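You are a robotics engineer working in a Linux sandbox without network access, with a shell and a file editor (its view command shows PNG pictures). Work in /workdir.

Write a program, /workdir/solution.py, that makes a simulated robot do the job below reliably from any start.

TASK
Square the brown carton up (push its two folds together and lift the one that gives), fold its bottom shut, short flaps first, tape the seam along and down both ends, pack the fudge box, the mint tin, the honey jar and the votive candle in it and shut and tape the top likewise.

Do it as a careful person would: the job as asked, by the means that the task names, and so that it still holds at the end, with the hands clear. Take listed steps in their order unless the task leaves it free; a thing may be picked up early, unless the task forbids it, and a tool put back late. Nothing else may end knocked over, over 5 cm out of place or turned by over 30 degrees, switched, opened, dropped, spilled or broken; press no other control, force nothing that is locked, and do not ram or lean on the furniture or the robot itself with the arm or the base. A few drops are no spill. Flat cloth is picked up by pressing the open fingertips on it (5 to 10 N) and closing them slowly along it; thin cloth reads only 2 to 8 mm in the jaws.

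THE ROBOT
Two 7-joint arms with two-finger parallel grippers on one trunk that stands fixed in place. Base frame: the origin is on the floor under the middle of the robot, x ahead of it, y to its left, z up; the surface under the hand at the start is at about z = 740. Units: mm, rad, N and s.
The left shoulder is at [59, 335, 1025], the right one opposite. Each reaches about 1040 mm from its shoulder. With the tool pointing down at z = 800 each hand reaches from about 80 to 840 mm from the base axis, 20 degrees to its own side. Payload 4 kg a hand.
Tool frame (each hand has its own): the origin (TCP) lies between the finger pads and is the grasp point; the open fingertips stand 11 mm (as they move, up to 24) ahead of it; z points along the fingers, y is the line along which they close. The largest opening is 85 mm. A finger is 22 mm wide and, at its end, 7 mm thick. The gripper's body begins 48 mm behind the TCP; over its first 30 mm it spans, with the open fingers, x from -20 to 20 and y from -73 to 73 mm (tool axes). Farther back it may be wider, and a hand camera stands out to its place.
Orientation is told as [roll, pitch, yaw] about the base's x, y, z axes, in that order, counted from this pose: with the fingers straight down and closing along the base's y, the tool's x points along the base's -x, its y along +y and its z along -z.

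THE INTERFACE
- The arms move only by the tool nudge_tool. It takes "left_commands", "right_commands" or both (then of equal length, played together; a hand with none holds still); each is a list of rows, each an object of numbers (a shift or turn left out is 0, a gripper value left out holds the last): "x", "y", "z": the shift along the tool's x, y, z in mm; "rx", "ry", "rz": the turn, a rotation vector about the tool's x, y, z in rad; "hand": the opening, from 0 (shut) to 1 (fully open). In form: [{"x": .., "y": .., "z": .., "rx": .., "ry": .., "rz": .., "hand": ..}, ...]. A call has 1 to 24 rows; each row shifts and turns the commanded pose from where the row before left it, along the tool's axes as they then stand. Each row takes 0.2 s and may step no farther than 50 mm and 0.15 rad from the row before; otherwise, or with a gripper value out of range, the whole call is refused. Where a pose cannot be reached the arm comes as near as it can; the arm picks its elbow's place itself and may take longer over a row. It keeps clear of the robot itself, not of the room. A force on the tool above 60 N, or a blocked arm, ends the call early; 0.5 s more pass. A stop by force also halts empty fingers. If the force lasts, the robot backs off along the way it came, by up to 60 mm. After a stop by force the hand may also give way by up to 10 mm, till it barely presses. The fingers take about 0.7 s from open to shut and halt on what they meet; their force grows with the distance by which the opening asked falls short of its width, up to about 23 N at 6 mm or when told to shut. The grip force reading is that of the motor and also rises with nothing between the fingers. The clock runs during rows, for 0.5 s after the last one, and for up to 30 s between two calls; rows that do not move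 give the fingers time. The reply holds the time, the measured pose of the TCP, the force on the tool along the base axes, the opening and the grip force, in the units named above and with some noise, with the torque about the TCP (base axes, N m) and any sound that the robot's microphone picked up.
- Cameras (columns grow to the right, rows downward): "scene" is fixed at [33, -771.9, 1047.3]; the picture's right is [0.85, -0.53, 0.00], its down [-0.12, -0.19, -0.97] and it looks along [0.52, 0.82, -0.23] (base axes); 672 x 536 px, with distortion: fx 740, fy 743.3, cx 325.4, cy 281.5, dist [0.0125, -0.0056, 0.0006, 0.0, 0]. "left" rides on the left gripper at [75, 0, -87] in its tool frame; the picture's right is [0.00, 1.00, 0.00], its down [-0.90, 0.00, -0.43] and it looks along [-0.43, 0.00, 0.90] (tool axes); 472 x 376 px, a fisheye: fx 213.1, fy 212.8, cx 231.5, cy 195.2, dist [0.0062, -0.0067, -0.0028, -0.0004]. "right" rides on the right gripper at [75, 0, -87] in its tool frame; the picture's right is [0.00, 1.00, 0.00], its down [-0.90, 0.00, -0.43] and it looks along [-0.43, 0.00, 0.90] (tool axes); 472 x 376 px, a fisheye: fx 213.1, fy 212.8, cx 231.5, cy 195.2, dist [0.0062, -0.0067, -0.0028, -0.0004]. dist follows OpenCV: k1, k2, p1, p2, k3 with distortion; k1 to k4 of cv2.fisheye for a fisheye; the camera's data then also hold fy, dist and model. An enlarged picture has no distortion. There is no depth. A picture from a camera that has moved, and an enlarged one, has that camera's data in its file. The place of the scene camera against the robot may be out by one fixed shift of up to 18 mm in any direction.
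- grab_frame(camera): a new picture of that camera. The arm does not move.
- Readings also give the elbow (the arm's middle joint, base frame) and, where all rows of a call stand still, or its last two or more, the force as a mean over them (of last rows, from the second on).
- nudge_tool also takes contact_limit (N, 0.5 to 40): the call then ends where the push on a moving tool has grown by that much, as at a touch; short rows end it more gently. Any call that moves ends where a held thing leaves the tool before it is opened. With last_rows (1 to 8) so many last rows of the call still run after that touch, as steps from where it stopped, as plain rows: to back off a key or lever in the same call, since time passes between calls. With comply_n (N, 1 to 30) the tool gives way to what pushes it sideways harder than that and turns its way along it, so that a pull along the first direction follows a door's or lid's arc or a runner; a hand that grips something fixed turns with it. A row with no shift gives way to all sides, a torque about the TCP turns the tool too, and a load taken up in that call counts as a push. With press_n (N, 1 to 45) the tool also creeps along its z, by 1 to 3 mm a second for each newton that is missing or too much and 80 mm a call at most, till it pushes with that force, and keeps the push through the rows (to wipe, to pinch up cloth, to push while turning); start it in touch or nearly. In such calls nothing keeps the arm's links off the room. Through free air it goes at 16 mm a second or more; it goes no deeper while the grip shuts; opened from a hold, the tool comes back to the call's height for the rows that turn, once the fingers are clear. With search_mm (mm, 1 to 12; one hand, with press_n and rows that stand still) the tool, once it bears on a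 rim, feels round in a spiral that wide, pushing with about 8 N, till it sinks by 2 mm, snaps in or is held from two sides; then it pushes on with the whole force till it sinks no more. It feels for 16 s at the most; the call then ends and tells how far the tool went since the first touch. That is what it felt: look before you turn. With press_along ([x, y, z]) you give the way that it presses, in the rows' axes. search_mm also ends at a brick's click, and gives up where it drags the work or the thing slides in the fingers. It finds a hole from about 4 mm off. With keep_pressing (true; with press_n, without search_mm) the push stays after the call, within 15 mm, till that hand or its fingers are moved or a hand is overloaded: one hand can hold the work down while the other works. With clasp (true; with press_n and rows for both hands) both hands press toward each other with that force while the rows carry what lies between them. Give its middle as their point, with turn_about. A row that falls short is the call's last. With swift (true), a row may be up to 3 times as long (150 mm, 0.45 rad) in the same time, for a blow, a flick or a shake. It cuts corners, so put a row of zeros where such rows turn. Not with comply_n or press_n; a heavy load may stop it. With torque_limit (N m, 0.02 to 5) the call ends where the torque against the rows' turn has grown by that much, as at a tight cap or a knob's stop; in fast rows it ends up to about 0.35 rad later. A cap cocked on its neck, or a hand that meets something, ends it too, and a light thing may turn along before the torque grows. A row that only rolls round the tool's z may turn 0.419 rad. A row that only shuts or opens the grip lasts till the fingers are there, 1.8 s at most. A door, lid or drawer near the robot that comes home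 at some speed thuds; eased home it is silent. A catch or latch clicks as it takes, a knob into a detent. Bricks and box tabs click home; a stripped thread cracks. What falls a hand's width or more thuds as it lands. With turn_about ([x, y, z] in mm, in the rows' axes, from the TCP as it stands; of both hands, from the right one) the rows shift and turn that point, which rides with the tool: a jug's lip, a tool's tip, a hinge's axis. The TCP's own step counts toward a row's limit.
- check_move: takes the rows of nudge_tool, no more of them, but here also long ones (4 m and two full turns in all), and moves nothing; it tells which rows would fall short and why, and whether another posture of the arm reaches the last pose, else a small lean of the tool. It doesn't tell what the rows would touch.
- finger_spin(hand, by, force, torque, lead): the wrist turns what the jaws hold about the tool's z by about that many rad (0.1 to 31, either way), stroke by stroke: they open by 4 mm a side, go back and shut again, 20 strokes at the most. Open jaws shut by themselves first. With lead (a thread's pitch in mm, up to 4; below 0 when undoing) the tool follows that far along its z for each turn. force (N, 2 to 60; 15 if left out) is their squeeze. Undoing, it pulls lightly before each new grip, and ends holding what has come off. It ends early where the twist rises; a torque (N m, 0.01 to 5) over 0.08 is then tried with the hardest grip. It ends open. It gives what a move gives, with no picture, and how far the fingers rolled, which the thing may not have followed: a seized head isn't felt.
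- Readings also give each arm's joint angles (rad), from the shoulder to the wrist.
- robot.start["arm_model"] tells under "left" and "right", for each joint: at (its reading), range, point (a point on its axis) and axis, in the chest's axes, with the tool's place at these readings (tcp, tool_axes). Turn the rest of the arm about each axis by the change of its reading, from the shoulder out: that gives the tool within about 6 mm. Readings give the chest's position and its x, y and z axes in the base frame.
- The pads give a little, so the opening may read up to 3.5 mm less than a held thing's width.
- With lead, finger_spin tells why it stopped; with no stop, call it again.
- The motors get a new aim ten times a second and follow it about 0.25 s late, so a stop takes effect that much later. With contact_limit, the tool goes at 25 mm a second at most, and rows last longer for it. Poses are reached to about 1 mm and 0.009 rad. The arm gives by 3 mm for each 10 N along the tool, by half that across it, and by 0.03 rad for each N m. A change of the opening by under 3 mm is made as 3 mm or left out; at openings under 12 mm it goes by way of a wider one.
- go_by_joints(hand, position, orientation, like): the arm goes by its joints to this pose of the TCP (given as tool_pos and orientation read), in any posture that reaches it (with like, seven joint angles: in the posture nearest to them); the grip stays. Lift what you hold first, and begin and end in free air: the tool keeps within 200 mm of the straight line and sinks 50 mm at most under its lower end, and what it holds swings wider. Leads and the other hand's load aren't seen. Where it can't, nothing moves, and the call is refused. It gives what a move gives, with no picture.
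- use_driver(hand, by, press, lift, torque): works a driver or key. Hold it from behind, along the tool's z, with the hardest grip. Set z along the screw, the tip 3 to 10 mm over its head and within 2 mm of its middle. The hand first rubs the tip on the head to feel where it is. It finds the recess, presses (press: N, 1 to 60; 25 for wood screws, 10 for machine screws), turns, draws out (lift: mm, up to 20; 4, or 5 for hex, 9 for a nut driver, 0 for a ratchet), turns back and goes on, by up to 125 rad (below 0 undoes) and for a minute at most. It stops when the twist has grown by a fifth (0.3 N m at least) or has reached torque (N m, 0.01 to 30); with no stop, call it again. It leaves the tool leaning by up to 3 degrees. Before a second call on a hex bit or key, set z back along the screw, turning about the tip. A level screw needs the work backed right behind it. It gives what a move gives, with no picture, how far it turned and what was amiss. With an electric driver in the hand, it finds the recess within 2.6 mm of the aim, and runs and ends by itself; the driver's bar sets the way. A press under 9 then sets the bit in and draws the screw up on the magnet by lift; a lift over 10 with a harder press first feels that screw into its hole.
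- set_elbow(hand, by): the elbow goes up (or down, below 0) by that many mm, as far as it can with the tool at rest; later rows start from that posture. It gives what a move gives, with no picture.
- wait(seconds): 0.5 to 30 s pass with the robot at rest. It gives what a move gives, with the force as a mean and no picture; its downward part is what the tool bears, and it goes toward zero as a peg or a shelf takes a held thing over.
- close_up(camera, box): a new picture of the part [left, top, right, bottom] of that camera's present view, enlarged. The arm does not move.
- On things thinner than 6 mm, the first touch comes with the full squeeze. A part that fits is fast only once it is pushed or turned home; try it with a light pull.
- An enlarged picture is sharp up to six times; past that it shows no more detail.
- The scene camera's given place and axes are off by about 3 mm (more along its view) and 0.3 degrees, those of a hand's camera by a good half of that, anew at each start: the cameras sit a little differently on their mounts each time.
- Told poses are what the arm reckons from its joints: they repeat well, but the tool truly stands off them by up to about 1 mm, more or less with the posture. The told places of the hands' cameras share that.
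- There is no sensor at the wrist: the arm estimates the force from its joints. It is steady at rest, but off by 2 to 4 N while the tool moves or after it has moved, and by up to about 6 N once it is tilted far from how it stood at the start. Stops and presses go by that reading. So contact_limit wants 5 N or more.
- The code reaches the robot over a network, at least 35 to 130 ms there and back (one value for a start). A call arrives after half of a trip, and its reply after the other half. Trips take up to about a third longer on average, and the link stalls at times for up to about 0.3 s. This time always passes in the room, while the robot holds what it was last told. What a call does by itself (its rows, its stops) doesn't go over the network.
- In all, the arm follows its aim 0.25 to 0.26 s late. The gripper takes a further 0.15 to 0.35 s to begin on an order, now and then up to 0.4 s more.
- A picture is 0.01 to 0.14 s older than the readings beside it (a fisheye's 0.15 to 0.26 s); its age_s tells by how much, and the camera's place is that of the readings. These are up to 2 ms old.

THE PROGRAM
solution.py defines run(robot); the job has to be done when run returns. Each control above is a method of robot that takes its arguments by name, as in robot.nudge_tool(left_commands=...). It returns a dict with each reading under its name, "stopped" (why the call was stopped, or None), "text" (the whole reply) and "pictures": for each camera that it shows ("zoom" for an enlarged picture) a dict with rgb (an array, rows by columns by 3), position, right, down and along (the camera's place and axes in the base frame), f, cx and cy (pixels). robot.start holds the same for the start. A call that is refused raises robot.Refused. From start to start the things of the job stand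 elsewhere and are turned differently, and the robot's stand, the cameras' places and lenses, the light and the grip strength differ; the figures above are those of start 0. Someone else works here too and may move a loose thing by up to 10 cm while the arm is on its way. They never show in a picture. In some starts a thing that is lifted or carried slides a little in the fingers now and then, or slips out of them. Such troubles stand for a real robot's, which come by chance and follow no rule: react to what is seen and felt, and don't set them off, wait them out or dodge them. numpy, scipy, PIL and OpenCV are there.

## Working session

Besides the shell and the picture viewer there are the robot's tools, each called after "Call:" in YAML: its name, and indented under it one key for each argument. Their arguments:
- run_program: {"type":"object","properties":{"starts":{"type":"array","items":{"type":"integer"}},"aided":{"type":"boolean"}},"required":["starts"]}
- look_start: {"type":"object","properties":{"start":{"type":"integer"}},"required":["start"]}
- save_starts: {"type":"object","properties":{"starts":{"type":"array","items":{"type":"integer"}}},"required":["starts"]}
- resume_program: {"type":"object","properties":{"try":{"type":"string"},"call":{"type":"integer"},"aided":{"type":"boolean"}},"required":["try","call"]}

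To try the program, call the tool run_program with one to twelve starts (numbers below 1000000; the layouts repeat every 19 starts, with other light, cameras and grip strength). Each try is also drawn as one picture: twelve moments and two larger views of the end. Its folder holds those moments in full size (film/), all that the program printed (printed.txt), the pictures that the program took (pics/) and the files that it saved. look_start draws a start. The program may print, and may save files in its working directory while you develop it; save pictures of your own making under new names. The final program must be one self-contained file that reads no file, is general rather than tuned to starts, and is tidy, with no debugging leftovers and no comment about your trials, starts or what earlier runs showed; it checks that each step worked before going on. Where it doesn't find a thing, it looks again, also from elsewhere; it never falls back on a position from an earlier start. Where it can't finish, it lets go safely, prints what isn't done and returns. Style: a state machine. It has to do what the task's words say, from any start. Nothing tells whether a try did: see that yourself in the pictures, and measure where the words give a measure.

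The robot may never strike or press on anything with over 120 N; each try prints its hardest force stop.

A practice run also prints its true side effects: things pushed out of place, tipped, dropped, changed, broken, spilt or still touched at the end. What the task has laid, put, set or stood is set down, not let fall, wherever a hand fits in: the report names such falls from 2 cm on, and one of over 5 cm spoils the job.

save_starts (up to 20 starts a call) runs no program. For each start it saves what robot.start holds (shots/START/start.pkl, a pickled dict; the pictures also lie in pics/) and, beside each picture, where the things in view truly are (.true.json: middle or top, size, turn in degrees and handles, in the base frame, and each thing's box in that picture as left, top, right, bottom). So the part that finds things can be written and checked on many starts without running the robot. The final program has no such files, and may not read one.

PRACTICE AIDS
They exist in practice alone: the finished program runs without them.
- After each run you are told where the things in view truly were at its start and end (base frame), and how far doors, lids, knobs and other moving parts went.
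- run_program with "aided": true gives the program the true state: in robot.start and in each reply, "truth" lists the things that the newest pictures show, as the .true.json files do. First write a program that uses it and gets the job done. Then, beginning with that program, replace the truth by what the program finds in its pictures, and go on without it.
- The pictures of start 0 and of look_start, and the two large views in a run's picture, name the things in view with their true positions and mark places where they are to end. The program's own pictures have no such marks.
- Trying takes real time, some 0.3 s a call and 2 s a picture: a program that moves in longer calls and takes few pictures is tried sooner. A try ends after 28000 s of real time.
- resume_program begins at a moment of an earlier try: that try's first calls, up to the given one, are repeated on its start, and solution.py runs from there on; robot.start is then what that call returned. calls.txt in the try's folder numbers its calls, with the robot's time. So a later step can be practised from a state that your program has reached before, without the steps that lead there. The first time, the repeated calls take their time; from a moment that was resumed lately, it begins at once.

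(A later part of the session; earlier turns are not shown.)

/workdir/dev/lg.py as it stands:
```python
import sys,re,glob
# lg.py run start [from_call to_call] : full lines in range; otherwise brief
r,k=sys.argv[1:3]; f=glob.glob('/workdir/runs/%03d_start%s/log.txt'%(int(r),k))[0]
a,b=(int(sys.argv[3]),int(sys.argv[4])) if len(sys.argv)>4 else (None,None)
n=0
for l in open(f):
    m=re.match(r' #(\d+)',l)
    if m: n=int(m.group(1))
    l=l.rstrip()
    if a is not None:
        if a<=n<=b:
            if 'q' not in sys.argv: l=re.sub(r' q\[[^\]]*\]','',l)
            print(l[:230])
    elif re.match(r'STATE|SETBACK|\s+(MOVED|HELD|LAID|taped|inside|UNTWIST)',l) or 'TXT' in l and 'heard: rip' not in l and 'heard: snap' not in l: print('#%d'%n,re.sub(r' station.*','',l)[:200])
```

View /workdir/pics/m.png

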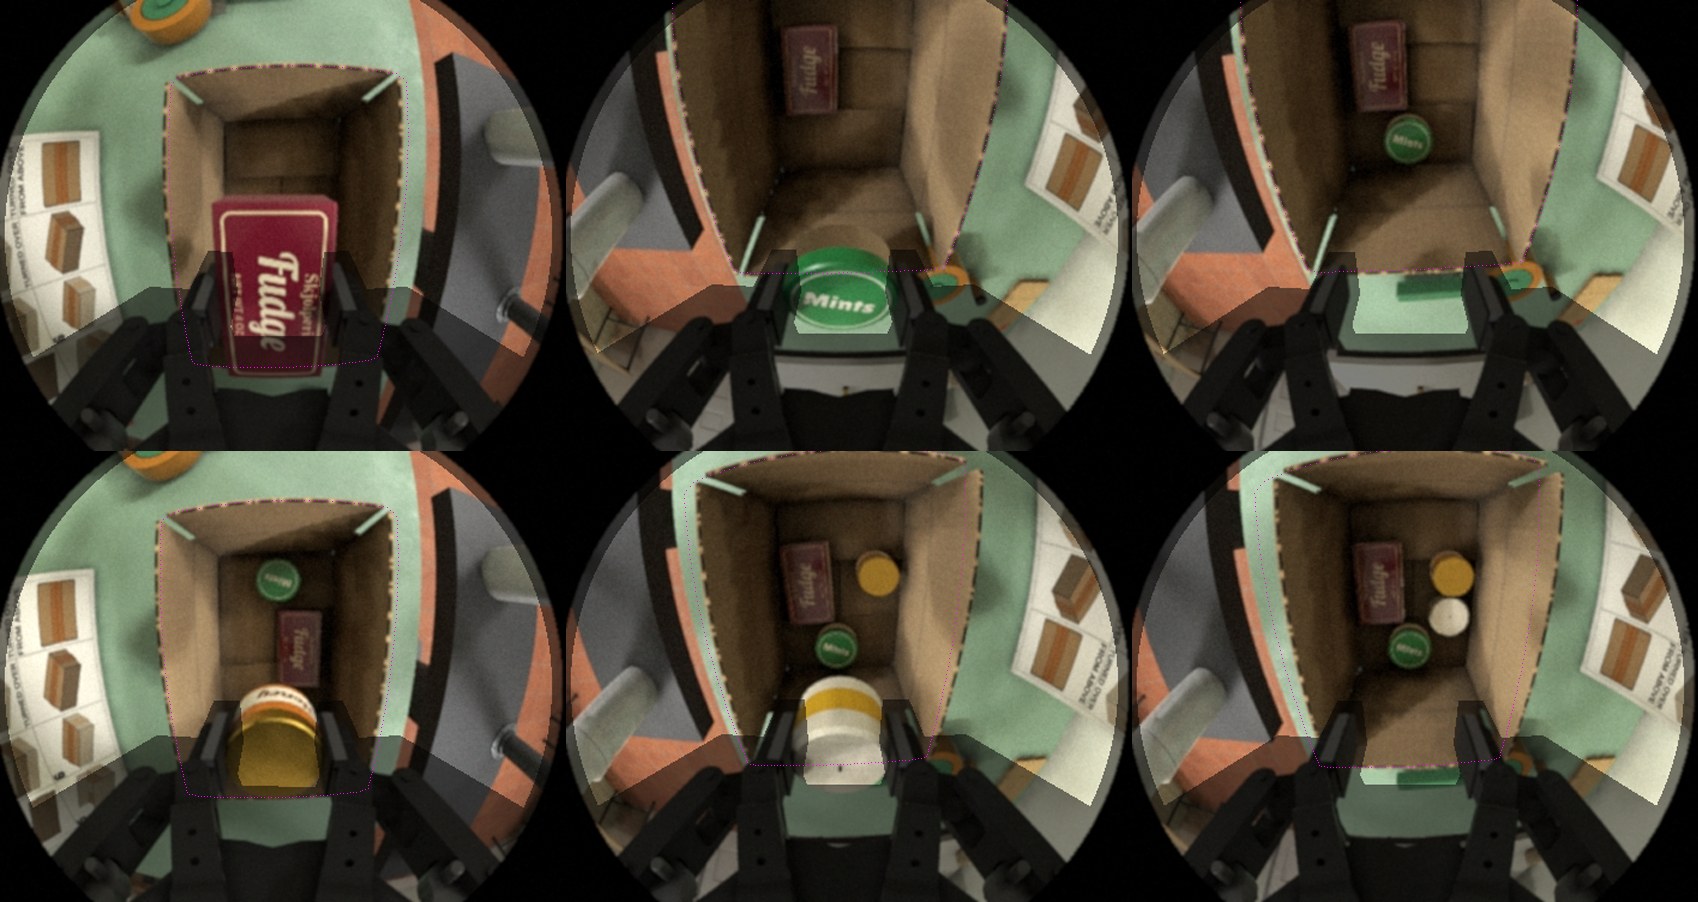

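```bash
cd /workdir; for s in 3 17; do grep -E "pack:|LAID|inside" runs/052_start$s/log.txt | sed -E 's/ q\[[^]]*\]//; s/ t90.*//' | tail -32 | cut -c1-110; done; python3 dev/lg.py 52 3 119 135 | cut -c1-170
```

```text
    LAID green tape gun None [ 558. -505.  769.] yaw 4.0 tilt 0
 #181 t333 pack:1482  L F[0 0 -0] e[2 0 -1] g50 C(442 -200 792) y-1
 #184 t335 pack:1485  L F[0 -0 -1] e[0 0 -0] g50 C(442 -200 792) y-1
 #185 t344 pack:1486  L F[0 -2 2] e[0 -1 1] g50 C(442 -200 792) y-1
    LAID fudge box None [ 412. -187.  761.] yaw 89.0 tilt 3
 #186 t345 pack:1490  L F[-1 -0 1] e[0 -1 0] g58 C(440 -200 792) y-1
 #188 t348 pack:1491  L F[1 -1 0] e[0 0 0] g58 C(440 -200 792) y-1
   inside 0.97
 #233 t404 pack:1482  L F[0 0 -0] e[0 0 1] g51 C(440 -200 792) y-1
 #236 t406 pack:1485  L F[0 1 -0] e[0 -0 -0] g51 C(440 -200 792) y-1
 #237 t415 pack:1486  L F[-0 1 3] e[-0 0 2] g51 C(440 -200 792) y-1
    LAID mint tin None [ 437. -271.  760.] yaw -16.0 tilt 0
 #238 t416 pack:1490  L F[-0 -0 0] e[-0 0 -0] g60 C(440 -200 792) y-1
 #240 t419 pack:1491  L F[-0 0 -2] e[-0 0 0] g60 C(440 -200 792) y-1
   inside 0.69
 #257 t442 pack:1482  L F[0 0 -2] e[1 -0 0] g44 C(440 -200 792) y-1
 #260 t444 pack:1485  L F[-0 -1 0] e[0 -0 0] g44 C(440 -200 792) y-1
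 #261 t453 pack:1486  L F[0 0 2] e[-1 -1 -0] g44 C(443 -199 792) y-2
    LAID honey jar None [ 484. -178.  769.] yaw -17.0 tilt 14
 #262 t454 pack:1490  L F[-0 -1 2] e[-1 -1 -0] g52 C(446 -199 792) y-3
 #264 t457 pack:1491  L F[0 -0 1] e[0 0 1] g52 C(446 -198 792) y-3
   inside 1.00
 #281 t480 pack:1482  L F[1 0 -1] e[1 -0 0] g44 C(446 -198 792) y-3
 #284 t482 pack:1485  L F[-1 1 -1] e[-1 0 -1] g44 C(446 -198 792) y-3
 #285 t491 pack:1486  L F[0 0 2] e[-1 -0 -0] g44 C(447 -199 792) y-3
    LAID votive candle None [ 484. -225.  769.] yaw -5.0 tilt 19
 #286 t492 pack:1490  L F[-1 0 2] e[-2 -0 -1] g52 C(450 -198 792) y-3
 #288 t495 pack:1491  L F[1 -1 0] e[0 0 -1] g52 C(450 -198 792) y-3
   inside 0.71
    LAID green tape gun None [ 558. -504.  769.] yaw 5.0 tilt 0
    LAID green tape gun None [ 447. -559.  769.] yaw 20.0 tilt 0
 #169 t319 pack:1482  R F[-0 -1 1] e[-1 -1 0] g50  y0
 #172 t321 pack:1485  R F[0 -1 -0] e[-0 1 -0] g50 C(442 -211 792) y0
 #173 t329 pack:1486  R F[0 1 2] e[-1 -0 1] g50 C(442 -210 792) y0
    LAID fudge box None [ 409. -195.  761.] yaw 89.0 tilt 3
 #174 t330 pack:1490  R F[1 1 0] e[-0 -0 -1] g58 C(438 -210 792) y0
 #176 t334 pack:1491  R F[-0 -0 -1] e[-1 0 1] g58 C(437 -210 792) y1
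   inside 0.99
 #193 t360 pack:1482  L F[-2 2 1] e[-1 -1 -0] g51 C(437 -210 792) y1
 #196 t362 pack:1485  L F[0 -0 -0] e[-0 0 0] g51 C(437 -210 792) y1
 #197 t370 pack:1486  L F[0 -2 2] e[0 0 1] g51 C(437 -210 792) y1
    LAID mint tin None [ 437. -274.  760.] yaw 12.0 tilt 0
 #198 t372 pack:1490  L F[0 -2 -1] e[0 0 -0] g60 C(437 -210 792) y1
 #200 t375 pack:1491  L F[-0 -3 -1] e[-0 0 -0] g60 C(437 -210 792) y1
   inside 0.71
 #217 t398 pack:1482  L F[-1 0 -0] e[-2 1 -0] g44 C(437 -210 792) y1
 #220 t400 pack:1485  L F[-1 0 -0] e[0 0 -0] g44 C(437 -210 792) y1
 #221 t409 pack:1486  L F[-1 0 1] e[-0 0 0] g44 C(439 -209 792) y0
    LAID honey jar None [ 477. -187.  767.] yaw 40.0 tilt 9
 #222 t410 pack:1490  L F[-1 -1 2] e[-0 0 0] g52 C(442 -208 792) y-1
 #224 t414 pack:1491  L F[-0 1 2] e[-0 0 1] g52 C(442 -208 792) y-1
   inside 1.00
 #241 t437 pack:1482  L F[-1 1 -2] e[-0 -0 -1] g44 C(442 -208 792) y-1
 #244 t439 pack:1485  L F[1 -0 -0] e[-0 0 1] g44 C(442 -208 792) y-1
 #245 t447 pack:1486  L F[-1 1 -1] e[0 0 1] g44 C(442 -208 792) y-1
    LAID votive candle None [ 479. -234.  766.] yaw 178.0 tilt 7
 #246 t449 pack:1490  L F[-4 1 -2] e[-0 1 -1] g52 C(446 -208 792) y-1
 #248 t452 pack:1491  L F[1 2 0] e[0 1 1] g52 C(446 -208 792) y-1
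   inside 0.75
    LAID green tape gun None [ 447. -556.  769.] yaw 21.0 tilt 0
 #119 t242 check_tape:1356  L F[0 -0 -1] e[0 1 -1] g85 R F[-1 0 -1] e[0 1 0] g85 C(442 -202 866) y5 t90 bb=90 fb=90 lb=91 rb=91 rw=87
 #121 pic left C(442 -202 866) y5 t90 bb=90 fb=90 lb=91 rb=91 rw=87
 #122 pic right C(442 -202 866) y5 t90 bb=90 fb=90 lb=91 rb=91 rw=87
   taped 1.00
   taped 1.00
   taped 1.00
STATE turn_over bottom call 122 carton [ 443.8 -200.3    5.2] station [ 440. -200.    0.]
 #123 t246 look_down:892  L F[-0 0 -0] e[-0 1 0] g85 R F[-0 1 0] e[0 -1 1] g85 C(442 -202 866) y5 t90 bb=90 fb=90 lb=91 rb=91 rw=87
 #125 pic right C(442 -202 866) y5 t90 bb=90 fb=90 lb=91 rb=91 rw=87
   fit roof_shape [ 443.7 -200.7    5.2   83.3   83.9] s0.86 d [0.2 0.3 0.1 1.3 1.2]
 #126 t250 turn_over:1114  L F[1 -1 -1] e[2 1 -1] g0 R F[-2 -4 1] e[0 -0 -0] g0 C(442 -202 866) y5 t90 bb=90 fb=90 lb=91 rb=91 rw=87
 #128 pic left C(442 -202 866) y5 t90 bb=90 fb=90 lb=91 rb=91 rw=87
 #129 pic right
   fit roof_shape [ 442.7 -199.7    5.6   90.9   89.7] s0.79 d [0.3 0.5 0.1 0.5 0.5]
 #130 t253 squeeze:1059  L F[-1 6 1] e[-0 3 -0] g0 R F[1 -3 -1] e[1 -4 -0] g0
SETBACK Setback('the hands do not feel the carton between them')
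 #132 t257 rise:864  L F[-0 -1 -0] e[-0 -2 1] g0
 #133 t260 rise:864  R F[1 2 -1] e[0 1 -0] g0
STATE turn_over bottom call 133 carton [ 443.7 -200.7    5.2] station [ 440. -200.    0.]
 #134 t262 look_down:892  L F[1 0 1] e[-0 -1 0] g85 R F[1 2 -3] e[1 2 -1] g85
```

```bash
cd /workdir; wc -l src/*.py; cat src/a_base.py
```

```text
  303 src/a_base.py
  277 src/b_vision.py
  213 src/c_motion.py
  715 src/d_job.py
 1508 total
"""Square up a flat carton, tape its bottom, pack four goods into it and tape its top.

Lengths are in mm, angles in degrees and forces in N. A waypoint is (position, orientation)
or (position, orientation, opening). The job is the state machine in class Job.
"""
import math
import re
from collections import Counter, namedtuple
from contextlib import suppress
from itertools import product, zip_longest

import cv2
import numpy as np
from scipy.spatial import ConvexHull
from scipy.spatial.transform import Rotation

X, Y, Z = np.eye(3)
HANDS = ("left", "right")
SIDE = {"left": 1, "right": -1}
TABLE = 740.0
FULL_OPENING = 85.0
CAMERA_OUT, CAMERA_BACK = 75.0, 87.0
WRIST_BACK = 309.0
USUAL_POSTURE = [0.0, 0.3, 0.0, 1.5, 0.0, 1.3, 0.0]
EASY_REACH, FULL_REACH = (300.0, 660.0), (280.0, 705.0)

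BOARD = 3.5
FLAP = 75.0
HALF_LENGTH, HALF_WIDTH, HALF_TUBE = 113.5, 78.5, 125.5
FLAT_HALF_LENGTH, FLAT_THICKNESS = 185.0, 10.0
TOP = {"bottom": TABLE + 180.0, "top": TABLE + 106.0}

GUN_LEVEL = TABLE + 29.0
GUN_GRIP = np.array([-70.0, -17.0, 7.0])
GUN_ROLL = np.array([35.0, 7.5, 0.0])
GUN_ROLLER = np.array([141.0, -50.0, 0.0])
GUN_HANG = (-59.0, 17.5, 60.5, 45.4)

# Up to the height that is shiny, a good mirrors the table. The slot is (across, along) in the
# carton. To keep clear of the walls the hand tilts across the carton and leans along it.
Good = namedtuple("Good", "name length width height shiny slot tilt lean")
GOODS = (
    Good("fudge box", 92.0, 50.0, 30.0, 0.0, (-27.0, 14.0), -15.0, 11.0),
    Good("mint tin", None, 52.0, 25.0, 15.0, (0.0, -66.0), 0.0, 15.0),
    Good("honey jar", None, 44.0, 42.0, 0.0, (32.0, 26.0), 17.0, 7.0),
    Good("votive candle", None, 44.0, 39.0, 0.0, (32.0, -26.0), 17.0, 7.0),
)

# How the carton is opened: its angle, how far it is rolled on the table, the squeeze, where its
# lowest fold lies, how far the backing finger reaches past its fold, and both fingers' leans.
Bend = namedtuple("Bend", "opened rolled squeeze hinge overlap back_lean lift_lean")
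LIFTING = ((8, 8, 14, -35, 0, 0, 4), (12, 12, 10, -35, 0, 0, 4), (20, 20, 6, -37, 0, 0, 4))
OPENING = ((25, 12, 6, -45, 0, 0, 4), (30, 0, 5, -55, 0, 0, 4), (45, 0, 4, -65, 2, 8, 4),
           (60, 0, 4, -75, 6, 16, 6), (75, 0, 4, -75, 12, 20, 14), (90, 2, 4, -75, 20, 22, 28),
           (105, 15, 4, -75, 20, 20, 32), (120, 30, 4, -75, 20, 18, 32), (130, 40, 4, -75, 20, 15, 32),
           (135, 45, 7, -75, 20, 15, 32))
EASING = ((120, 30, 3, -75, 20, 18, 32), (105, 15, 2, -75, 20, 20, 32), (90, 3, 0, -75, 20, 22, 30),
          (75, 3, -3, -75, 20, 22, 25))

# A colour is a stretch in (log R/G, log G/B) relative to the table's, a radius about it,
# and a range of log brightness.
COLOURS = {
    "table": ((0.0, 0.0), (0.02, 0.02), 0.10, (-1.6, 1.0)),
    "card": ((0.36, 0.12), (0.54, 0.55), 0.14, (-2.0, 1.0)),
    "tape": ((0.54, 0.58), (0.64, 0.90), 0.20, (-1.6, 1.0)),
    "handle": ((-0.28, 0.15), (-0.42, 0.24), 0.16, (-1.6, 0.3)),
    "rubber": ((0.15, -0.20), (0.20, -0.05), 0.25, (-4.0, -0.8)),
    "paper": ((0.16, -0.16), (0.22, -0.07), 0.12, (-0.4, 1.0)),
    "fudge box": ((0.45, -0.10), (1.30, -0.18), 0.18, (-2.0, 0.5)),
    "mint tin": ((-0.25, 0.27), (-1.20, 0.58), 0.22, (-1.4, 0.6)),
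    "honey jar": ((0.36, 0.65), (0.44, 1.00), 0.20, (-1.4, 0.6)),
    "votive candle": ((0.17, -0.14), (0.23, -0.03), 0.12, (-0.1, 1.0)),
}


class Setback(Exception):
    """A step did not work."""


class OutOfReach(Setback):
    """An arm fell short of its waypoint."""


# ---------------------------------------------------------------- geometry

def vec(*values):
    return np.array(values, float)


def norm(v):
    return float(np.linalg.norm(v))


def unit(v):
    return np.asarray(v, float) / np.linalg.norm(v, axis=-1, keepdims=True)


def sin(degrees):
    return math.sin(math.radians(degrees))


def cos(degrees):
    return math.cos(math.radians(degrees))


def wrap(degrees, period=360.0):
    return (degrees + period / 2) % period - period / 2


def heading(degrees):
    return vec(cos(degrees), sin(degrees), 0)


def bearing(v):
    return math.degrees(math.atan2(v[1], v[0]))


def turn(axis, degrees):
    return cv2.Rodrigues(unit(axis) * math.radians(degrees))[0]


def frame(z, x):
    """The tool's axes with the fingers along z and the camera towards x."""
    z = unit(z)
    x = unit(x - z * (x @ z))
    return np.column_stack([x, np.cross(z, x), z])


def finger_length(opening):
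    """How far the fingertips stand ahead of the TCP."""
    return math.sqrt(56.8 ** 2 - (37.06 - (FULL_OPENING - opening) / 2) ** 2) - 32.04


def tip_at(point, axes, opening=0.0):
    """The waypoint that has the fingertips at the point."""
    return point - axes[:, 2] * finger_length(opening), axes, opening


def raised(waypoint, height):
    return (waypoint[0] + Z * height, *waypoint[1:])


def lack(value, wanted):
    return np.maximum(0.0, wanted - value)


class Place:
    """A spot on the table, with the axes n (at the yaw) and t (to the left of n)."""

    def __init__(self, x, y, yaw=0.0):
        self.x, self.y, self.yaw = float(x), float(y), float(yaw)
        self.n, self.t = heading(yaw), heading(yaw + 90)
        self.foot = vec(x, y, 0)

    @property
    def values(self):
        return self.x, self.y, self.yaw

    def at(self, n, t, z):
        return self.foot + self.n * n + self.t * t + Z * z

    def world(self, points):
        return self.foot + np.asarray(points, float) @ np.array([self.n, self.t, Z])

    def local(self, points):
        return (points - self.foot) @ np.column_stack([self.n, self.t, Z])

    def towards(self, other, share):
        return Place(*(a + (b - a) * share for a, b in zip(self.values, other.values)))

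    def close_to(self, other, distance, angle):
        return norm(self.foot - other.foot) <= distance and abs(wrap(self.yaw - other.yaw, 180)) <= angle


# ---------------------------------------------------------------- shapes
# A shape is a function of (x, y, yaw, ...) that gives convex parts as (points, colour).

def slab(ns, ts, zs):
    return np.array([(n, t, z) for n in ns for t in ts for z in zs], float)


def block(half_n, half_t, z0, z1):
    return slab((-half_n, half_n), (-half_t, half_t), (z0, z1))


def drum(centre, radius, z0, z1):
    return np.array([centre + heading(a) * radius + Z * z
                     for a in range(0, 360, 10) for z in (z0, z1)])


def flat_shape(x, y, yaw):
    return [(Place(x, y, yaw).world(block(half_n, half_t, TABLE, TABLE + FLAT_THICKNESS)), "card")
            for half_n, half_t in ((HALF_TUBE, FLAT_HALF_LENGTH - 3), (HALF_TUBE - FLAP, FLAT_HALF_LENGTH))]


def tube_shape(x, y, yaw, height):
    return [(Place(x, y, yaw).world(block(HALF_TUBE, HALF_LENGTH, TABLE, TABLE + height)), "card")]


def open_shape(end):
    """The standing carton with all four upper flaps up."""
    rim = TOP[end] + FLAP - BOARD

    def shape(x, y, yaw, skew=0.0):
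        points = np.vstack([block(HALF_WIDTH, HALF_LENGTH, TABLE, TOP[end] - 2 * BOARD),
                            block(HALF_WIDTH, HALF_LENGTH - 6, rim, rim),
                            block(HALF_WIDTH - 6, HALF_LENGTH, rim - BOARD, rim - BOARD)])
        points[:, 1] += points[:, 0] * sin(skew)
        return [(Place(x, y, yaw).world(points), "card")]
    return shape


def roof_shape(end):
    """The standing carton with its short flaps down and its long flaps at two angles."""
    hinge = TOP[end] - BOARD

    def shape(x, y, yaw, far=90.0, near=90.0):
        parts = [block(HALF_WIDTH, HALF_LENGTH, TABLE, hinge - 1)]
        for side, angle in ((1, far), (-1, near)):
            parts.append(np.array([
                (side * (HALF_WIDTH - BOARD - r * sin(angle) + d * cos(angle)), t,
                 hinge + r * cos(angle) + d * sin(angle))
                for r in (0, FLAP) for d in (0, BOARD) for t in (3.5 - HALF_LENGTH, HALF_LENGTH - 3.5)]))
        return [(Place(x, y, yaw).world(part), "card") for part in parts]
    return shape


# A form of the carton: its shape, that shape's further values, and its outline from above.
Form = namedtuple("Form", "name shape extra half_sizes level")
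FLAT = Form("flat", flat_shape, (), (HALF_TUBE, FLAT_HALF_LENGTH), TABLE + FLAT_THICKNESS)
TUBE = Form("squared up", tube_shape, (2 * HALF_WIDTH,), (HALF_TUBE, HALF_LENGTH), TABLE + 2 * HALF_WIDTH)


def open_form(end):
    return Form("open", open_shape(end), (0.0,), (HALF_WIDTH, HALF_LENGTH), TOP[end] + FLAP - BOARD)


def roof_form(end, angle):
    return Form("folded", roof_shape(end), (angle, angle), (HALF_WIDTH, HALF_LENGTH), TOP[end])


def good_shape(good):
    if good.length:
        points = block(good.length / 2, good.width / 2, TABLE, TABLE + good.height)
    else:
        points = drum(0 * X, good.width / 2, TABLE + good.shiny, TABLE + good.height)
    return lambda x, y, yaw=0.0: [(Place(x, y, yaw).world(points), "not table")]


GUN_PARTS = ((drum(GUN_ROLL, 54, -24, 24), "tape"),
             (slab((-153, -22), (-27, -7), (-16, 16)), "handle"),
             (drum(GUN_ROLLER, 12, -27, 27), "rubber"))
HELD_GUN_PARTS = ((np.vstack([GUN_PARTS[0][0], drum(GUN_ROLLER, 12, -24, 24)]), "tape"), GUN_PARTS[1])


def gun_shape(x, y, yaw):
    return [(Place(x, y, yaw).world(points + Z * GUN_LEVEL), colour) for points, colour in GUN_PARTS]


def gun_axes(droop):
    """The hanging gun's axes in the tool's frame."""
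    return np.column_stack([vec(-cos(droop), 0, sin(droop)), Y, vec(-sin(droop), 0, -cos(droop))])


def held_gun_shape(position, axes):
    """The gun in a hand, as a function of its middle in the tool's frame and its droop."""
    def shape(x, y, z, droop):
        return [(position + (points @ gun_axes(droop).T + vec(x, y, z)) @ axes.T, colour)
                for points, colour in HELD_GUN_PARTS]
    return shape


def leaflet_shape(x, y, yaw):
    points = np.vstack([slab((0, 192), (-210, 210), (TABLE,)), slab((136,), (-210, 210), (TABLE + 266,))])
    return [(Place(x, y, yaw).world(points), "paper")]


def hand_balls(opening):
    """Balls (x, y, z, radius) in the tool's frame that hold the hand and its wrist."""
    half, end = opening / 2, finger_length(opening)
    balls = [(0, 0, -90, 45), (0, 0, -140, 45), (0, 0, -200, 48), (0, 0, -260, 50), (0, 0, -309, 55),
             (78, 0, -90, 22), (-42, 0, -110, 22)]
    for s in (1, -1):
        balls += [(0, s * (half + 3), end - 11, 11), (0, s * (half + 6), end - 30, 13),
                  (0, s * (half * 0.6 + 22), -40, 18), (0, s * (41 + half * 0.3), -72, 20),
                  (60, s * 25, -165, 25)]
    return np.array(balls, float)


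class Obstacles:
    """Convex parts to keep a hand clear of."""

    def __init__(self, parts):
        self.faces = [ConvexHull(points).equations for points, _ in parts]

    def distance(self, points):
        return np.min([(points @ f[:, :3].T + f[:, 3]).max(axis=1) for f in self.faces], axis=0)

    def room(self, position, axes, opening=0.0):
        balls = hand_balls(opening)
        return float((self.distance(position + balls[:, :3] @ axes.T) - balls[:, 3]).min())
```

```bash
cd /workdir; cat src/b_vision.py
```

```text
# ---------------------------------------------------------------- vision

def colour_ratios(rgb):
    logs = np.log(cv2.GaussianBlur(np.asarray(rgb, np.float32) + 2, (0, 0), 0.7))
    return np.dstack([logs[..., 0] - logs[..., 1], logs[..., 1] - logs[..., 2], logs[..., 1]])


def table_colour(rgb):
    """The ratios of the green table top, which fills much of the picture."""
    ratios = colour_ratios(rgb)
    green = (ratios[..., 0] < -0.05) & (ratios[..., 0] > -0.5) & (ratios[..., 2] > math.log(60))
    if green.mean() < 0.03:
        raise Setback("the table is not in view")
    return np.median(ratios[green], axis=0)


class View:
    """A picture of a hand's fisheye camera, without the part that the hand itself hides."""

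    def __init__(self, picture, reference, position, axes, opening):
        self.picture = picture
        self.eye = np.array(picture["position"], float)
        self.axes = np.column_stack([picture["right"], picture["down"], picture["along"]])
        self.ratios = colour_ratios(picture["rgb"]) - reference
        self.layers = {"rgb": np.asarray(picture["rgb"], np.float32),
                       "yellow": self.ratios[..., 1].astype(np.float32)}
        rows, columns = np.indices(self.ratios.shape[:2])
        seen = (np.hypot(columns - picture["cx"], rows - picture["cy"]) < 1.07 * picture["f"])
        seen = seen.astype(np.uint8)
        half, end = opening / 2, finger_length(opening)
        for s in (1, -1):
            for points in (slab((-13, 13), (s * (half - 2), s * (half + 11)), (end + 2, end - 40)),
                           np.vstack([slab((-16, 18), (s * (half - 2), s * (half + 26)), (end - 36,)),
                                      slab((-22, 22), (0, s * 80), (-70,))])):
                self.hide(seen, position + points @ axes.T)
        self.hide(seen, position + slab((-22, 22), (-45, 45), (-45, -80)) @ axes.T)
        self.layers["seen"] = seen.astype(np.float32)

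    def hide(self, seen, points):
        cv2.fillConvexPoly(seen, cv2.convexHull(np.round(self.project(points)).astype(np.int32)), 0)

    def project(self, points):
        p, (k1, k2, k3, k4) = self.picture, self.picture["dist"][:4]
        local = (points - self.eye) @ self.axes
        radius = np.hypot(local[..., 0], local[..., 1]) + 1e-9
        angle = np.minimum(np.arctan2(radius, local[..., 2]), 1.5)
        a2 = angle * angle
        scale = angle * (1 + a2 * (k1 + a2 * (k2 + a2 * (k3 + a2 * k4)))) / radius
        return np.stack([p["cx"] + p["f"] * local[..., 0] * scale,
                         p["cy"] + p["fy"] * local[..., 1] * scale], axis=-1)

    def pixel_size(self, points):
        return np.linalg.norm(points - self.eye, axis=1) / self.picture["f"]

    def layer(self, colour):
        """How much each pixel is of that colour, from 0 to 1."""
        if colour.startswith("not "):
            return 1 - self.layer(colour[4:])
        if colour not in self.layers:
            start, end, radius, (darkest, brightest) = COLOURS[colour]
            offset, stretch = self.ratios[..., :2] - start, np.subtract(end, start)
            share = np.clip(offset @ stretch / (stretch @ stretch), 0, 1)
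            distance = np.linalg.norm(offset - share[..., None] * stretch, axis=-1)
            light = np.minimum(self.ratios[..., 2] - darkest, brightest - self.ratios[..., 2])
            like = np.minimum(0.5 + 1.5 * (1 - distance / radius), 0.5 + 2.5 * light)
            self.layers[colour] = np.clip(like, 0, 1).astype(np.float32)
        return self.layers[colour]

    def sample(self, colour, points):
        """The layer at a two-dimensional array of points."""
        pixels = self.project(points).astype(np.float32)
        return cv2.remap(self.layer(colour), pixels[..., 0], pixels[..., 1], cv2.INTER_LINEAR)

    def share(self, colour, points):
        """How much of what is seen of the points has that colour."""
        seen = self.sample("seen", points[None])
        return float((self.sample(colour, points[None]) * seen).sum() / max(seen.sum(), 0.5 * len(points)))


def level_grid(centre, half_x, half_y, z, step):
    xs, ys = (np.arange(-(half // step), half // step + 1) * step for half in (half_x, half_y))
    return vec(centre[0], centre[1], z) + xs[:, None, None] * X + ys[None, :, None] * Y


def outline_bands(half_n, half_t, inner, gap, outer):
    """A pattern: bands inside and outside a rectangle, or a circle where half_t is None."""
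    def bands(n, t):
        depth = np.hypot(n, t) - half_n if half_t is None else np.maximum(abs(n) - half_n, abs(t) - half_t)
        return (depth < 0) & (depth > -inner), (depth > gap) & (depth < gap + outer)
    return bands, math.hypot(half_n, half_t or 0) + 1.5 * (gap + outer)


def search(views, pattern, colours, z, near, reach, yaws=(0,), step=3.0):
    """Where at height z the pattern's two areas best show the two colours: score, place, view."""
    bands, size = pattern
    grid = level_grid(near, reach + size, reach + size, z, step)
    allowed = np.abs(grid[..., :2] - near[:2]).max(axis=-1) <= reach
    window = level_grid((0, 0), size, size, 0, step)
    seen = [view.sample("seen", grid) for view in views]
    maps = [[view.sample(colour, grid) * mask for colour in colours] for view, mask in zip(views, seen)]
    best = (0.0, None, None)
    for yaw in yaws:
        kernels = [(band / band.sum()).astype(np.float32)
                   for band in bands(window @ heading(yaw), window @ heading(yaw + 90))]
        for view, mask, layers in zip(views, seen, maps):
            score = allowed.astype(np.float32)
            for kernel, layer in zip(kernels, layers):
                score *= cv2.filter2D(layer, -1, kernel) / (0.15 + 0.85 * np.maximum(
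                    cv2.filter2D(mask, -1, kernel), 0.5))
            cell = np.unravel_index(score.argmax(), score.shape)
            if score[cell] > best[0]:
                best = (float(score[cell]), Place(*grid[cell][:2], yaw), view)
    return best


def silhouette(view, parts, spacing=3.0):
    """For each part, its uncovered outline: corner pairs, shares between them and normals."""
    cones = []
    for points, _ in parts:
        rays = points - view.eye
        local = rays @ frame(rays.mean(axis=0), view.axes[:, 0])
        first = cv2.convexHull((1000 * local[:, :2] / local[:, 2:]).astype(np.float32),
                               returnPoints=False).ravel()
        second = np.roll(first, -1)
        normals = unit(np.cross(rays[first], rays[second]))
        cones.append((first, second, normals * -np.sign(normals @ rays.mean(axis=0))[:, None]))
    outlines = []
    for (points, _), (first, second, normals) in zip(parts, cones):
        lengths = np.linalg.norm(points[second] - points[first], axis=1)
        ends = np.cumsum(lengths)
        along = np.arange(spacing / 2, ends[-1], spacing)
        edge = np.searchsorted(ends, along)
        share = (1 - (ends[edge] - along) / lengths[edge])[:, None]
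        beyond = points[first[edge]] * (1 - share) + points[second[edge]] * share + 4 * normals[edge]
        bare = np.all([((beyond - view.eye) @ cone[2].T).max(axis=1) > 0 for cone in cones], axis=0)
        outlines.append((first[edge][bare], second[edge][bare], share[bare], normals[edge][bare]))
    return outlines


def edge_offsets(view, colour, points, normals, reach):
    """How far along each normal the colour ends, how clearly, and whether that is in view."""
    step = view.pixel_size(points).mean() / 2
    count, width = int(reach / step) + 3, 6
    offsets = np.arange(-count - width, count + width + 1) * step
    lines = points[:, None] + normals[:, None] * offsets[None, :, None]
    kernel = np.r_[np.ones(width), 0, -np.ones(width)][None].astype(np.float32) / width
    seen = cv2.erode(view.sample("seen", lines), np.ones((1, 2 * width + 1), np.uint8)) > 0.99
    drop = cv2.filter2D(view.sample(colour, lines), -1, kernel) * seen
    peak = (drop * (1 - 0.3 * np.abs(offsets) / offsets[-1]))[:, width:-width].argmax(axis=1) + width
    rows, window = np.arange(len(peak)), np.arange(-4, width + 1)
    blend = view.sample("rgb", lines)[rows[:, None], peak[:, None] + window]
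    blend = blend - blend[:, -1:]
    inside = (blend * blend[:, :1]).sum(axis=2) / ((blend[:, :1] ** 2).sum(axis=2) + 1e-6)
    edge = offsets[peak] + (window[0] - 0.5 + np.clip(inside, 0, 1).sum(axis=1)) * step
    return edge, drop[rows, peak], seen[:, count + width]


Fit = namedtuple("Fit", "values support doubt")
SWELL = 0.5


def fit(views, shape, values, spread, reaches=(14, 10, 6, 4, 3)):
    """Move a shape's outline onto the edges in the views; spread is how far the values may be off.

    Blur makes an outline swell or shrink all round, which is one more unknown. The support is
    the share of the visible outline that found its edge; the doubt tells for each value how
    loosely the edges fix it.
    """
    start = np.array(values, float)
    values, prior = start.copy(), np.diag(1 / np.array([*spread, SWELL]) ** 2)
    for reach in reaches:
        parts = shape(*values)
        nudged = [shape(*(values + 0.1 * row)) for row in np.eye(len(values))]
        slopes, errors, found = [np.empty((0, len(prior)))], [[]], [np.empty(0, bool)]
        for view in views:
            for k, (first, second, share, normals) in enumerate(silhouette(view, parts)):
                if not len(first):
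                    continue
                points, *moved = (p[k][0][first] * (1 - share) + p[k][0][second] * share
                                  for p in (parts, *nudged))
                error, height, seen = edge_offsets(view, parts[k][1], points, normals, reach)
                columns = [((m - points) * normals).sum(axis=1) / 0.1 for m in moved]
                slopes.append(np.column_stack([*columns, view.pixel_size(points)])[seen])
                errors.append(error[seen])
                found.append(height[seen] > 0.35)
        slopes, errors, found = np.vstack(slopes), np.hstack(errors), np.hstack(found)
        if found.sum() < 12:
            return Fit(values, 0.0, np.array(spread, float))
        change = np.zeros(len(prior))
        for scale in (reach, reach / 2, reach / 3):
            weight = found / (1 + ((errors - slopes @ change) / scale) ** 2) / 4
            information = slopes.T @ (slopes * weight[:, None]) + prior
            change = np.linalg.solve(information, slopes.T @ (weight * errors) + prior @ [*(start - values), 0])
        values = values + change[:-1]
    support = float(np.mean(found & (np.abs(errors - slopes @ change) < 3)))
    return Fit(values, support, np.sqrt(np.diag(np.linalg.inv(information)))[:-1])


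def settle(views, shape, place, extra=(), least=0.5):
    """The fit of a thing on the table from a rough place on, or None if it does not hold."""
    result = fit(views, shape, (*place.values, *extra), (30, 30, 15, *[20] * len(extra)))
    return result if result.support >= least and result.doubt[:2].max() < 2.5 else None


def find_carton(views, form, near, reach):
    """The fit of the carton in that form, at the place expected or within reach of it."""
    result = settle(views, form.shape, near, form.extra, least=0.7)
    if result:
        return result
    score, place, view = search(views, outline_bands(*form.half_sizes, 10, 2, 10), ("card", "not card"),
                                form.level, near.foot, reach, range(-88, 90, 4), 4.0)
    return settle([view], form.shape, place, form.extra) if score > 0.25 else None


def carton_place(result):
    return Place(*result.values[:2], wrap(result.values[2], 180))


def find_good(views, good, near, reach):
    half = good.width / 2
    sizes, yaws = ((good.length / 2, half), range(-90, 90, 10)) if good.length else ((half, None), (0,))
    score, place, view = search(views, outline_bands(*sizes, 60, 5, 12), (good.name, "table"),
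                                TABLE + good.height, near.foot, reach, yaws)
    result = score > 0.25 and settle([view], good_shape(good), place, least=0.4)
    return Place(*result.values) if result else None


def find_gun(views, near, reach):
    """The gun's place, from the roll about its hub and the way that the handle points."""
    score, roll, view = search(views, outline_bands(36, None, 36, 4, 13), ("handle", "tape"),
                               GUN_LEVEL + 24, near.foot, reach)
    if score < 0.3:
        return None
    handle = slab(np.arange(-145, -30, 5), (-22, -17, -12), (GUN_LEVEL + 16,))
    places = [Place(*Place(roll.x, roll.y, yaw).world(-GUN_ROLL)[:2], yaw) for yaw in range(-180, 180, 2)]
    place = max(places, key=lambda p: view.share("handle", p.world(handle)))
    result = settle([view], gun_shape, place, least=0.4)
    return Place(*result.values) if result else None


def find_leaflet(views, near, reach):
    """The middle of the leaflet's white lower edge."""
    def bands(n, t):
        return ((n > 0) & (n < 10) & (abs(t) < 205),
                (n > -16) & (n < -4) & (abs(t) < 205) | (n > 0) & (n < 25) & (abs(abs(t) - 245) < 20))
    score, place, _ = search(views, (bands, 280), ("paper", "not paper"), TABLE, near.foot, reach,
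                             range(-30, 31, 2), 4.0)
    return place if score > 0.3 else None


def slot_side(views, flat):
    """1 if the slot between the upper flaps is nearer to the left fold, else -1."""
    def darkness(side):
        points = flat.world(slab(np.r_[-115:-60:4, 60:115:4], side * np.arange(28, 44), (TABLE + FLAT_THICKNESS,)))
        return sum(view.share("not card", points) for view in views)
    return 1 if darkness(1) >= darkness(-1) else -1


def colour_inside(view, good, carton):
    """The greatest share of the good's colour in a patch of its size over the carton's floor."""
    grid = carton.world(slab(range(-60, 61, 2), range(-96, 97, 2), (TABLE + BOARD + good.height,)))
    grid = grid.reshape(61, -1, 3)
    return cv2.blur(view.sample(good.name, grid) * view.sample("seen", grid), (15, 15)).max()


def lies_inside(view, good, carton):
    return colour_inside(view, good, carton) > 0.25


def taped_share(view, carton, alongs, heights):
    """At how many of these places the seam's middle is yellower than the card to both sides."""
    def yellow(ns):
        points = carton.world(slab(ns, alongs, heights)).reshape(len(ns), -1, 3)
        return view.sample("yellow", points).mean(axis=0)
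    card = np.minimum(yellow((-50, -45, -40)), yellow((40, 45, 50)))
    return float(np.mean(np.minimum(yellow((-12, -8, -4)), yellow((4, 8, 12))) > card + 0.17))
```

```bash
cd /workdir; cat src/c_motion.py
```

```text
# ---------------------------------------------------------------- motion

class Arm:
    """What one arm can reach."""

    def __init__(self, start, hand):
        model, chest = start["arm_model"][hand], np.array(start["chest axes"], float)
        self.shoulder = model["point"][1] @ chest + start["chest position"]
        self.roll_sense = np.sign(np.dot(model["axis"][6], model["tool_axes"][2]))
        self.middle_roll = 12.0 * SIDE[hand]

    def roll(self, position, orientation):
        """How far the wrist is rolled in a pose with the fingers down and the elbow up."""
        roll = bearing(self.wrist(position, orientation)) - bearing(orientation[:, 0])
        return self.middle_roll + wrap(roll - self.middle_roll)

    def wrist(self, position, orientation, *_):
        """Where the wrist is in that pose, from the shoulder."""
        return position - orientation[:, 2] * WRIST_BACK - self.shoulder

    def strain(self, waypoints):
        """By how much the wrist comes too near to the shoulder or too far from it."""
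        distances = [norm(self.wrist(*waypoint)) for waypoint in waypoints]
        return lack(min(distances), FULL_REACH[0]) + lack(FULL_REACH[1], max(distances))

    def eased(self, waypoint):
        """The waypoint, shifted level as far as it takes to be within easy reach."""
        wrist = self.wrist(*waypoint)
        level = np.clip(norm(wrist[:2]), *np.sqrt(lack(wrist[2] ** 2, np.square(EASY_REACH))))
        return (waypoint[0] + (level / norm(wrist[:2]) - 1) * wrist * (1, 1, 0), *waypoint[1:])


class Leg:
    """The way between two waypoints: a straight line, a swing of the fingers and a twist about them."""

    def __init__(self, start, end):
        self.start, self.end = start, end
        axis = np.cross(start[1][:, 2], end[1][:, 2])
        self.axis = axis if norm(axis) > 1e-9 else X
        self.swing = math.degrees(math.atan2(norm(axis), start[1][:, 2] @ end[1][:, 2]))
        self.twist = bearing((turn(self.axis, self.swing) @ start[1]).T @ end[1][:, 0])
        self.length = norm(end[0] - start[0])

    @property
    def angle(self):
        return math.hypot(self.swing, self.twist)

    def pose(self, share):
        return (self.start[0] + (self.end[0] - self.start[0]) * share,
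                turn(self.axis, self.swing * share) @ self.start[1] @ turn(Z, self.twist * share), *self.end[2:])


class Hands:
    """Both arms, moved through waypoints in the base frame."""

    def __init__(self, robot):
        self.robot, self.reading = robot, robot.start
        self.arms = {hand: Arm(robot.start, hand) for hand in HANDS}
        self.aim = {hand: self.pose(hand) for hand in HANDS}
        self.zero = {hand: np.zeros(3) for hand in HANDS}
        self.load = dict.fromkeys(HANDS)
        self.table = {}
        self.sounds = []

    def pose(self, hand):
        orientation = Rotation.from_euler("xyz", self.reading[hand + "_orientation"]).as_matrix()
        return np.array(self.reading[hand + "_tool_pos"], float), orientation @ np.diag([-1.0, 1.0, -1.0])

    def opening(self, hand):
        return float(np.clip(self.reading[hand + "_width"], 0, FULL_OPENING))

    def force(self, hand):
        """The force on the tool since the last true_up."""
        return np.array(self.reading[hand + "_ft_force"], float) - self.zero[hand]

    def true_up(self, *hands):
        """In free air: take the measured pose for the aim and the measured force for none."""
        for hand in hands or HANDS:
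            position, orientation = self.pose(hand)
            askew = Rotation.from_matrix(orientation.T @ self.aim[hand][1]).magnitude() > 0.015
            self.aim[hand] = position, orientation if askew else self.aim[hand][1]
            self.zero[hand] = np.array(self.reading[hand + "_ft_force"], float)

    def wait(self, seconds):
        self.take(self.robot.wait(seconds=seconds))

    def take(self, reading):
        self.reading = reading
        self.sounds += re.findall(r"heard: ([^\n]*)", reading["text"])

    def heard(self, sound):
        return any(sound in line for line in self.sounds)

    def view(self, hand, picture):
        if hand not in self.table:
            self.table[hand] = table_colour(picture["rgb"])
        return View(picture, self.table[hand], *self.pose(hand), self.opening(hand))

    def look(self, *hands):
        self.wait(0.5)
        return [self.view(hand, self.robot.grab_frame(camera=hand)["pictures"][hand]) for hand in hands]

    def grip(self, hand, opening):
        self.go(**{hand: [(*self.aim[hand], opening)]})
        self.wait(0.5)

    def twisted(self, hand):
        """Whether the arm has turned over at its shoulder or its wrist."""
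        return np.abs(self.reading[hand + "_joint angles"])[[2, 4]].max() > 1.7

    def untwist(self, hand):
        """Give the arm its usual posture, with the hand where it is."""
        self.take(self.robot.go_by_joints(hand=hand, position=self.reading[hand + "_tool_pos"],
                                          orientation=self.reading[hand + "_orientation"], like=USUAL_POSTURE))
        self.true_up(hand)

    def eased(self, hand, waypoint):
        return self.arms[hand].eased(waypoint)

    def shifted(self, hand, shift, *opening):
        return (self.aim[hand][0] + shift, self.aim[hand][1], *opening)

    def both(self, pairs, **options):
        """Go through pairs of (left, right) waypoints."""
        return self.go([pair[0] for pair in pairs], [pair[1] for pair in pairs], **options)

    def go(self, left=(), right=(), step=48.0, spin=8.3, touch=None):
        """Go through the waypoints, the hands reaching their k-th ones together.

        No row is longer than step or turns by more than spin. With touch, a push of that
        many N ends the move, and the result is False.
        """
        legs = {hand: self.legs(hand, way) for hand, way in zip(HANDS, (left, right)) if len(way)}
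        poses = {hand: [] for hand in legs}
        for together in zip_longest(*legs.values()):
            count = max(max(1, math.ceil(max(leg.length / step, leg.angle / spin) - 1e-6))
                        for leg in together if leg)
            for hand, leg in zip(legs, together):
                poses[hand] += [leg.pose((k + 1) / count) if leg else poses[hand][-1] for k in range(count)]
        return self.play(poses, touch)

    def legs(self, hand, way):
        """The legs between the waypoints: the long way round where the wrist's stop is between."""
        arm, legs = self.arms[hand], []
        roll = arm.roll_sense * math.degrees(self.reading[hand + "_joint angles"][6])
        for start, end in zip([self.aim[hand], *way], way):
            leg = Leg(start, end)
            roll += leg.twist
            if end[1][2, 2] < -0.8:
                wanted = arm.roll(*end[:2])
                turns = round((wanted - roll) / 360)
                if leg.angle > 40:
                    leg.twist, roll = leg.twist + 360 * turns, wanted
                else:
                    roll = wanted - 360 * turns
            legs.append(leg)
        return legs

    def play(self, poses, touch):
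        """Send the poses as rows, 24 to a call."""
        for first in range(0, max(map(len, poses.values())), 24):
            arguments = {"contact_limit": touch} if touch else {}
            for hand, way in poses.items():
                rows = arguments[hand + "_commands"] = []
                for position, orientation, *opening in way[first:first + 24]:
                    here, axes = self.aim[hand]
                    change = np.r_[axes.T @ (position - here), Rotation.from_matrix(axes.T @ orientation).as_rotvec()]
                    rows.append(dict(zip(("x", "y", "z", "rx", "ry", "rz"), map(float, change))))
                    if opening:
                        rows[-1]["hand"] = min(1.0, opening[0] / FULL_OPENING)
                    self.aim[hand] = position, orientation
            self.take(self.robot.nudge_tool(**arguments))
            stop = self.reading["stopped"] or ""
            short = re.search(r"[^\n]*out of reach[^\n]*", self.reading["text"])
            if not (stop or short):
                continue
            aims = self.aim
            self.aim = {hand: self.pose(hand) if stop or hand in poses else aims[hand] for hand in HANDS}
            if "left the tool" in stop:
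                row = first + int(re.search(r"row (\d+)", stop).group(1))
                rest = {hand: way[min(row, len(way) - 1):] for hand, way in poses.items()}
                self.wait(0.5)
                self.check_loads()
                return self.go(**{hand: rest.get(hand, [aims[hand]]) for hand in HANDS}, touch=touch)
            if touch and "as much as was asked" in stop:
                return False
            raise Setback(stop) if stop else OutOfReach(short.group(0))
        self.check_loads()
        return True

    def check_loads(self):
        for hand, load in self.load.items():
            if load and self.opening(hand) < 8:
                self.load[hand] = None
                raise Setback(f"the {load} slipped out of the {hand} hand")


def above(point, distance, yaw=0.0, opening=FULL_OPENING):
    """The waypoint that has a hand's camera that far over the point."""
    return (point + Z * (distance - CAMERA_BACK) - heading(yaw) * CAMERA_OUT,
            frame(-Z, heading(yaw)), opening)


def clasp(point, along, gap, camera, slant):
    """Both shut hands at the carton's end walls, their fingers slanted about the camera's side."""
    outward, pair = np.cross(camera, along), []
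    for side in (1, -1):
        axes = frame(-side * along * cos(slant) - outward * sin(slant), camera)
        upper_edge = 7 * (outward * cos(slant) - side * along * sin(slant))
        pair.append(tip_at(point + side * along * (HALF_LENGTH + gap) + 7 * outward - upper_edge, axes))
    return pair
```

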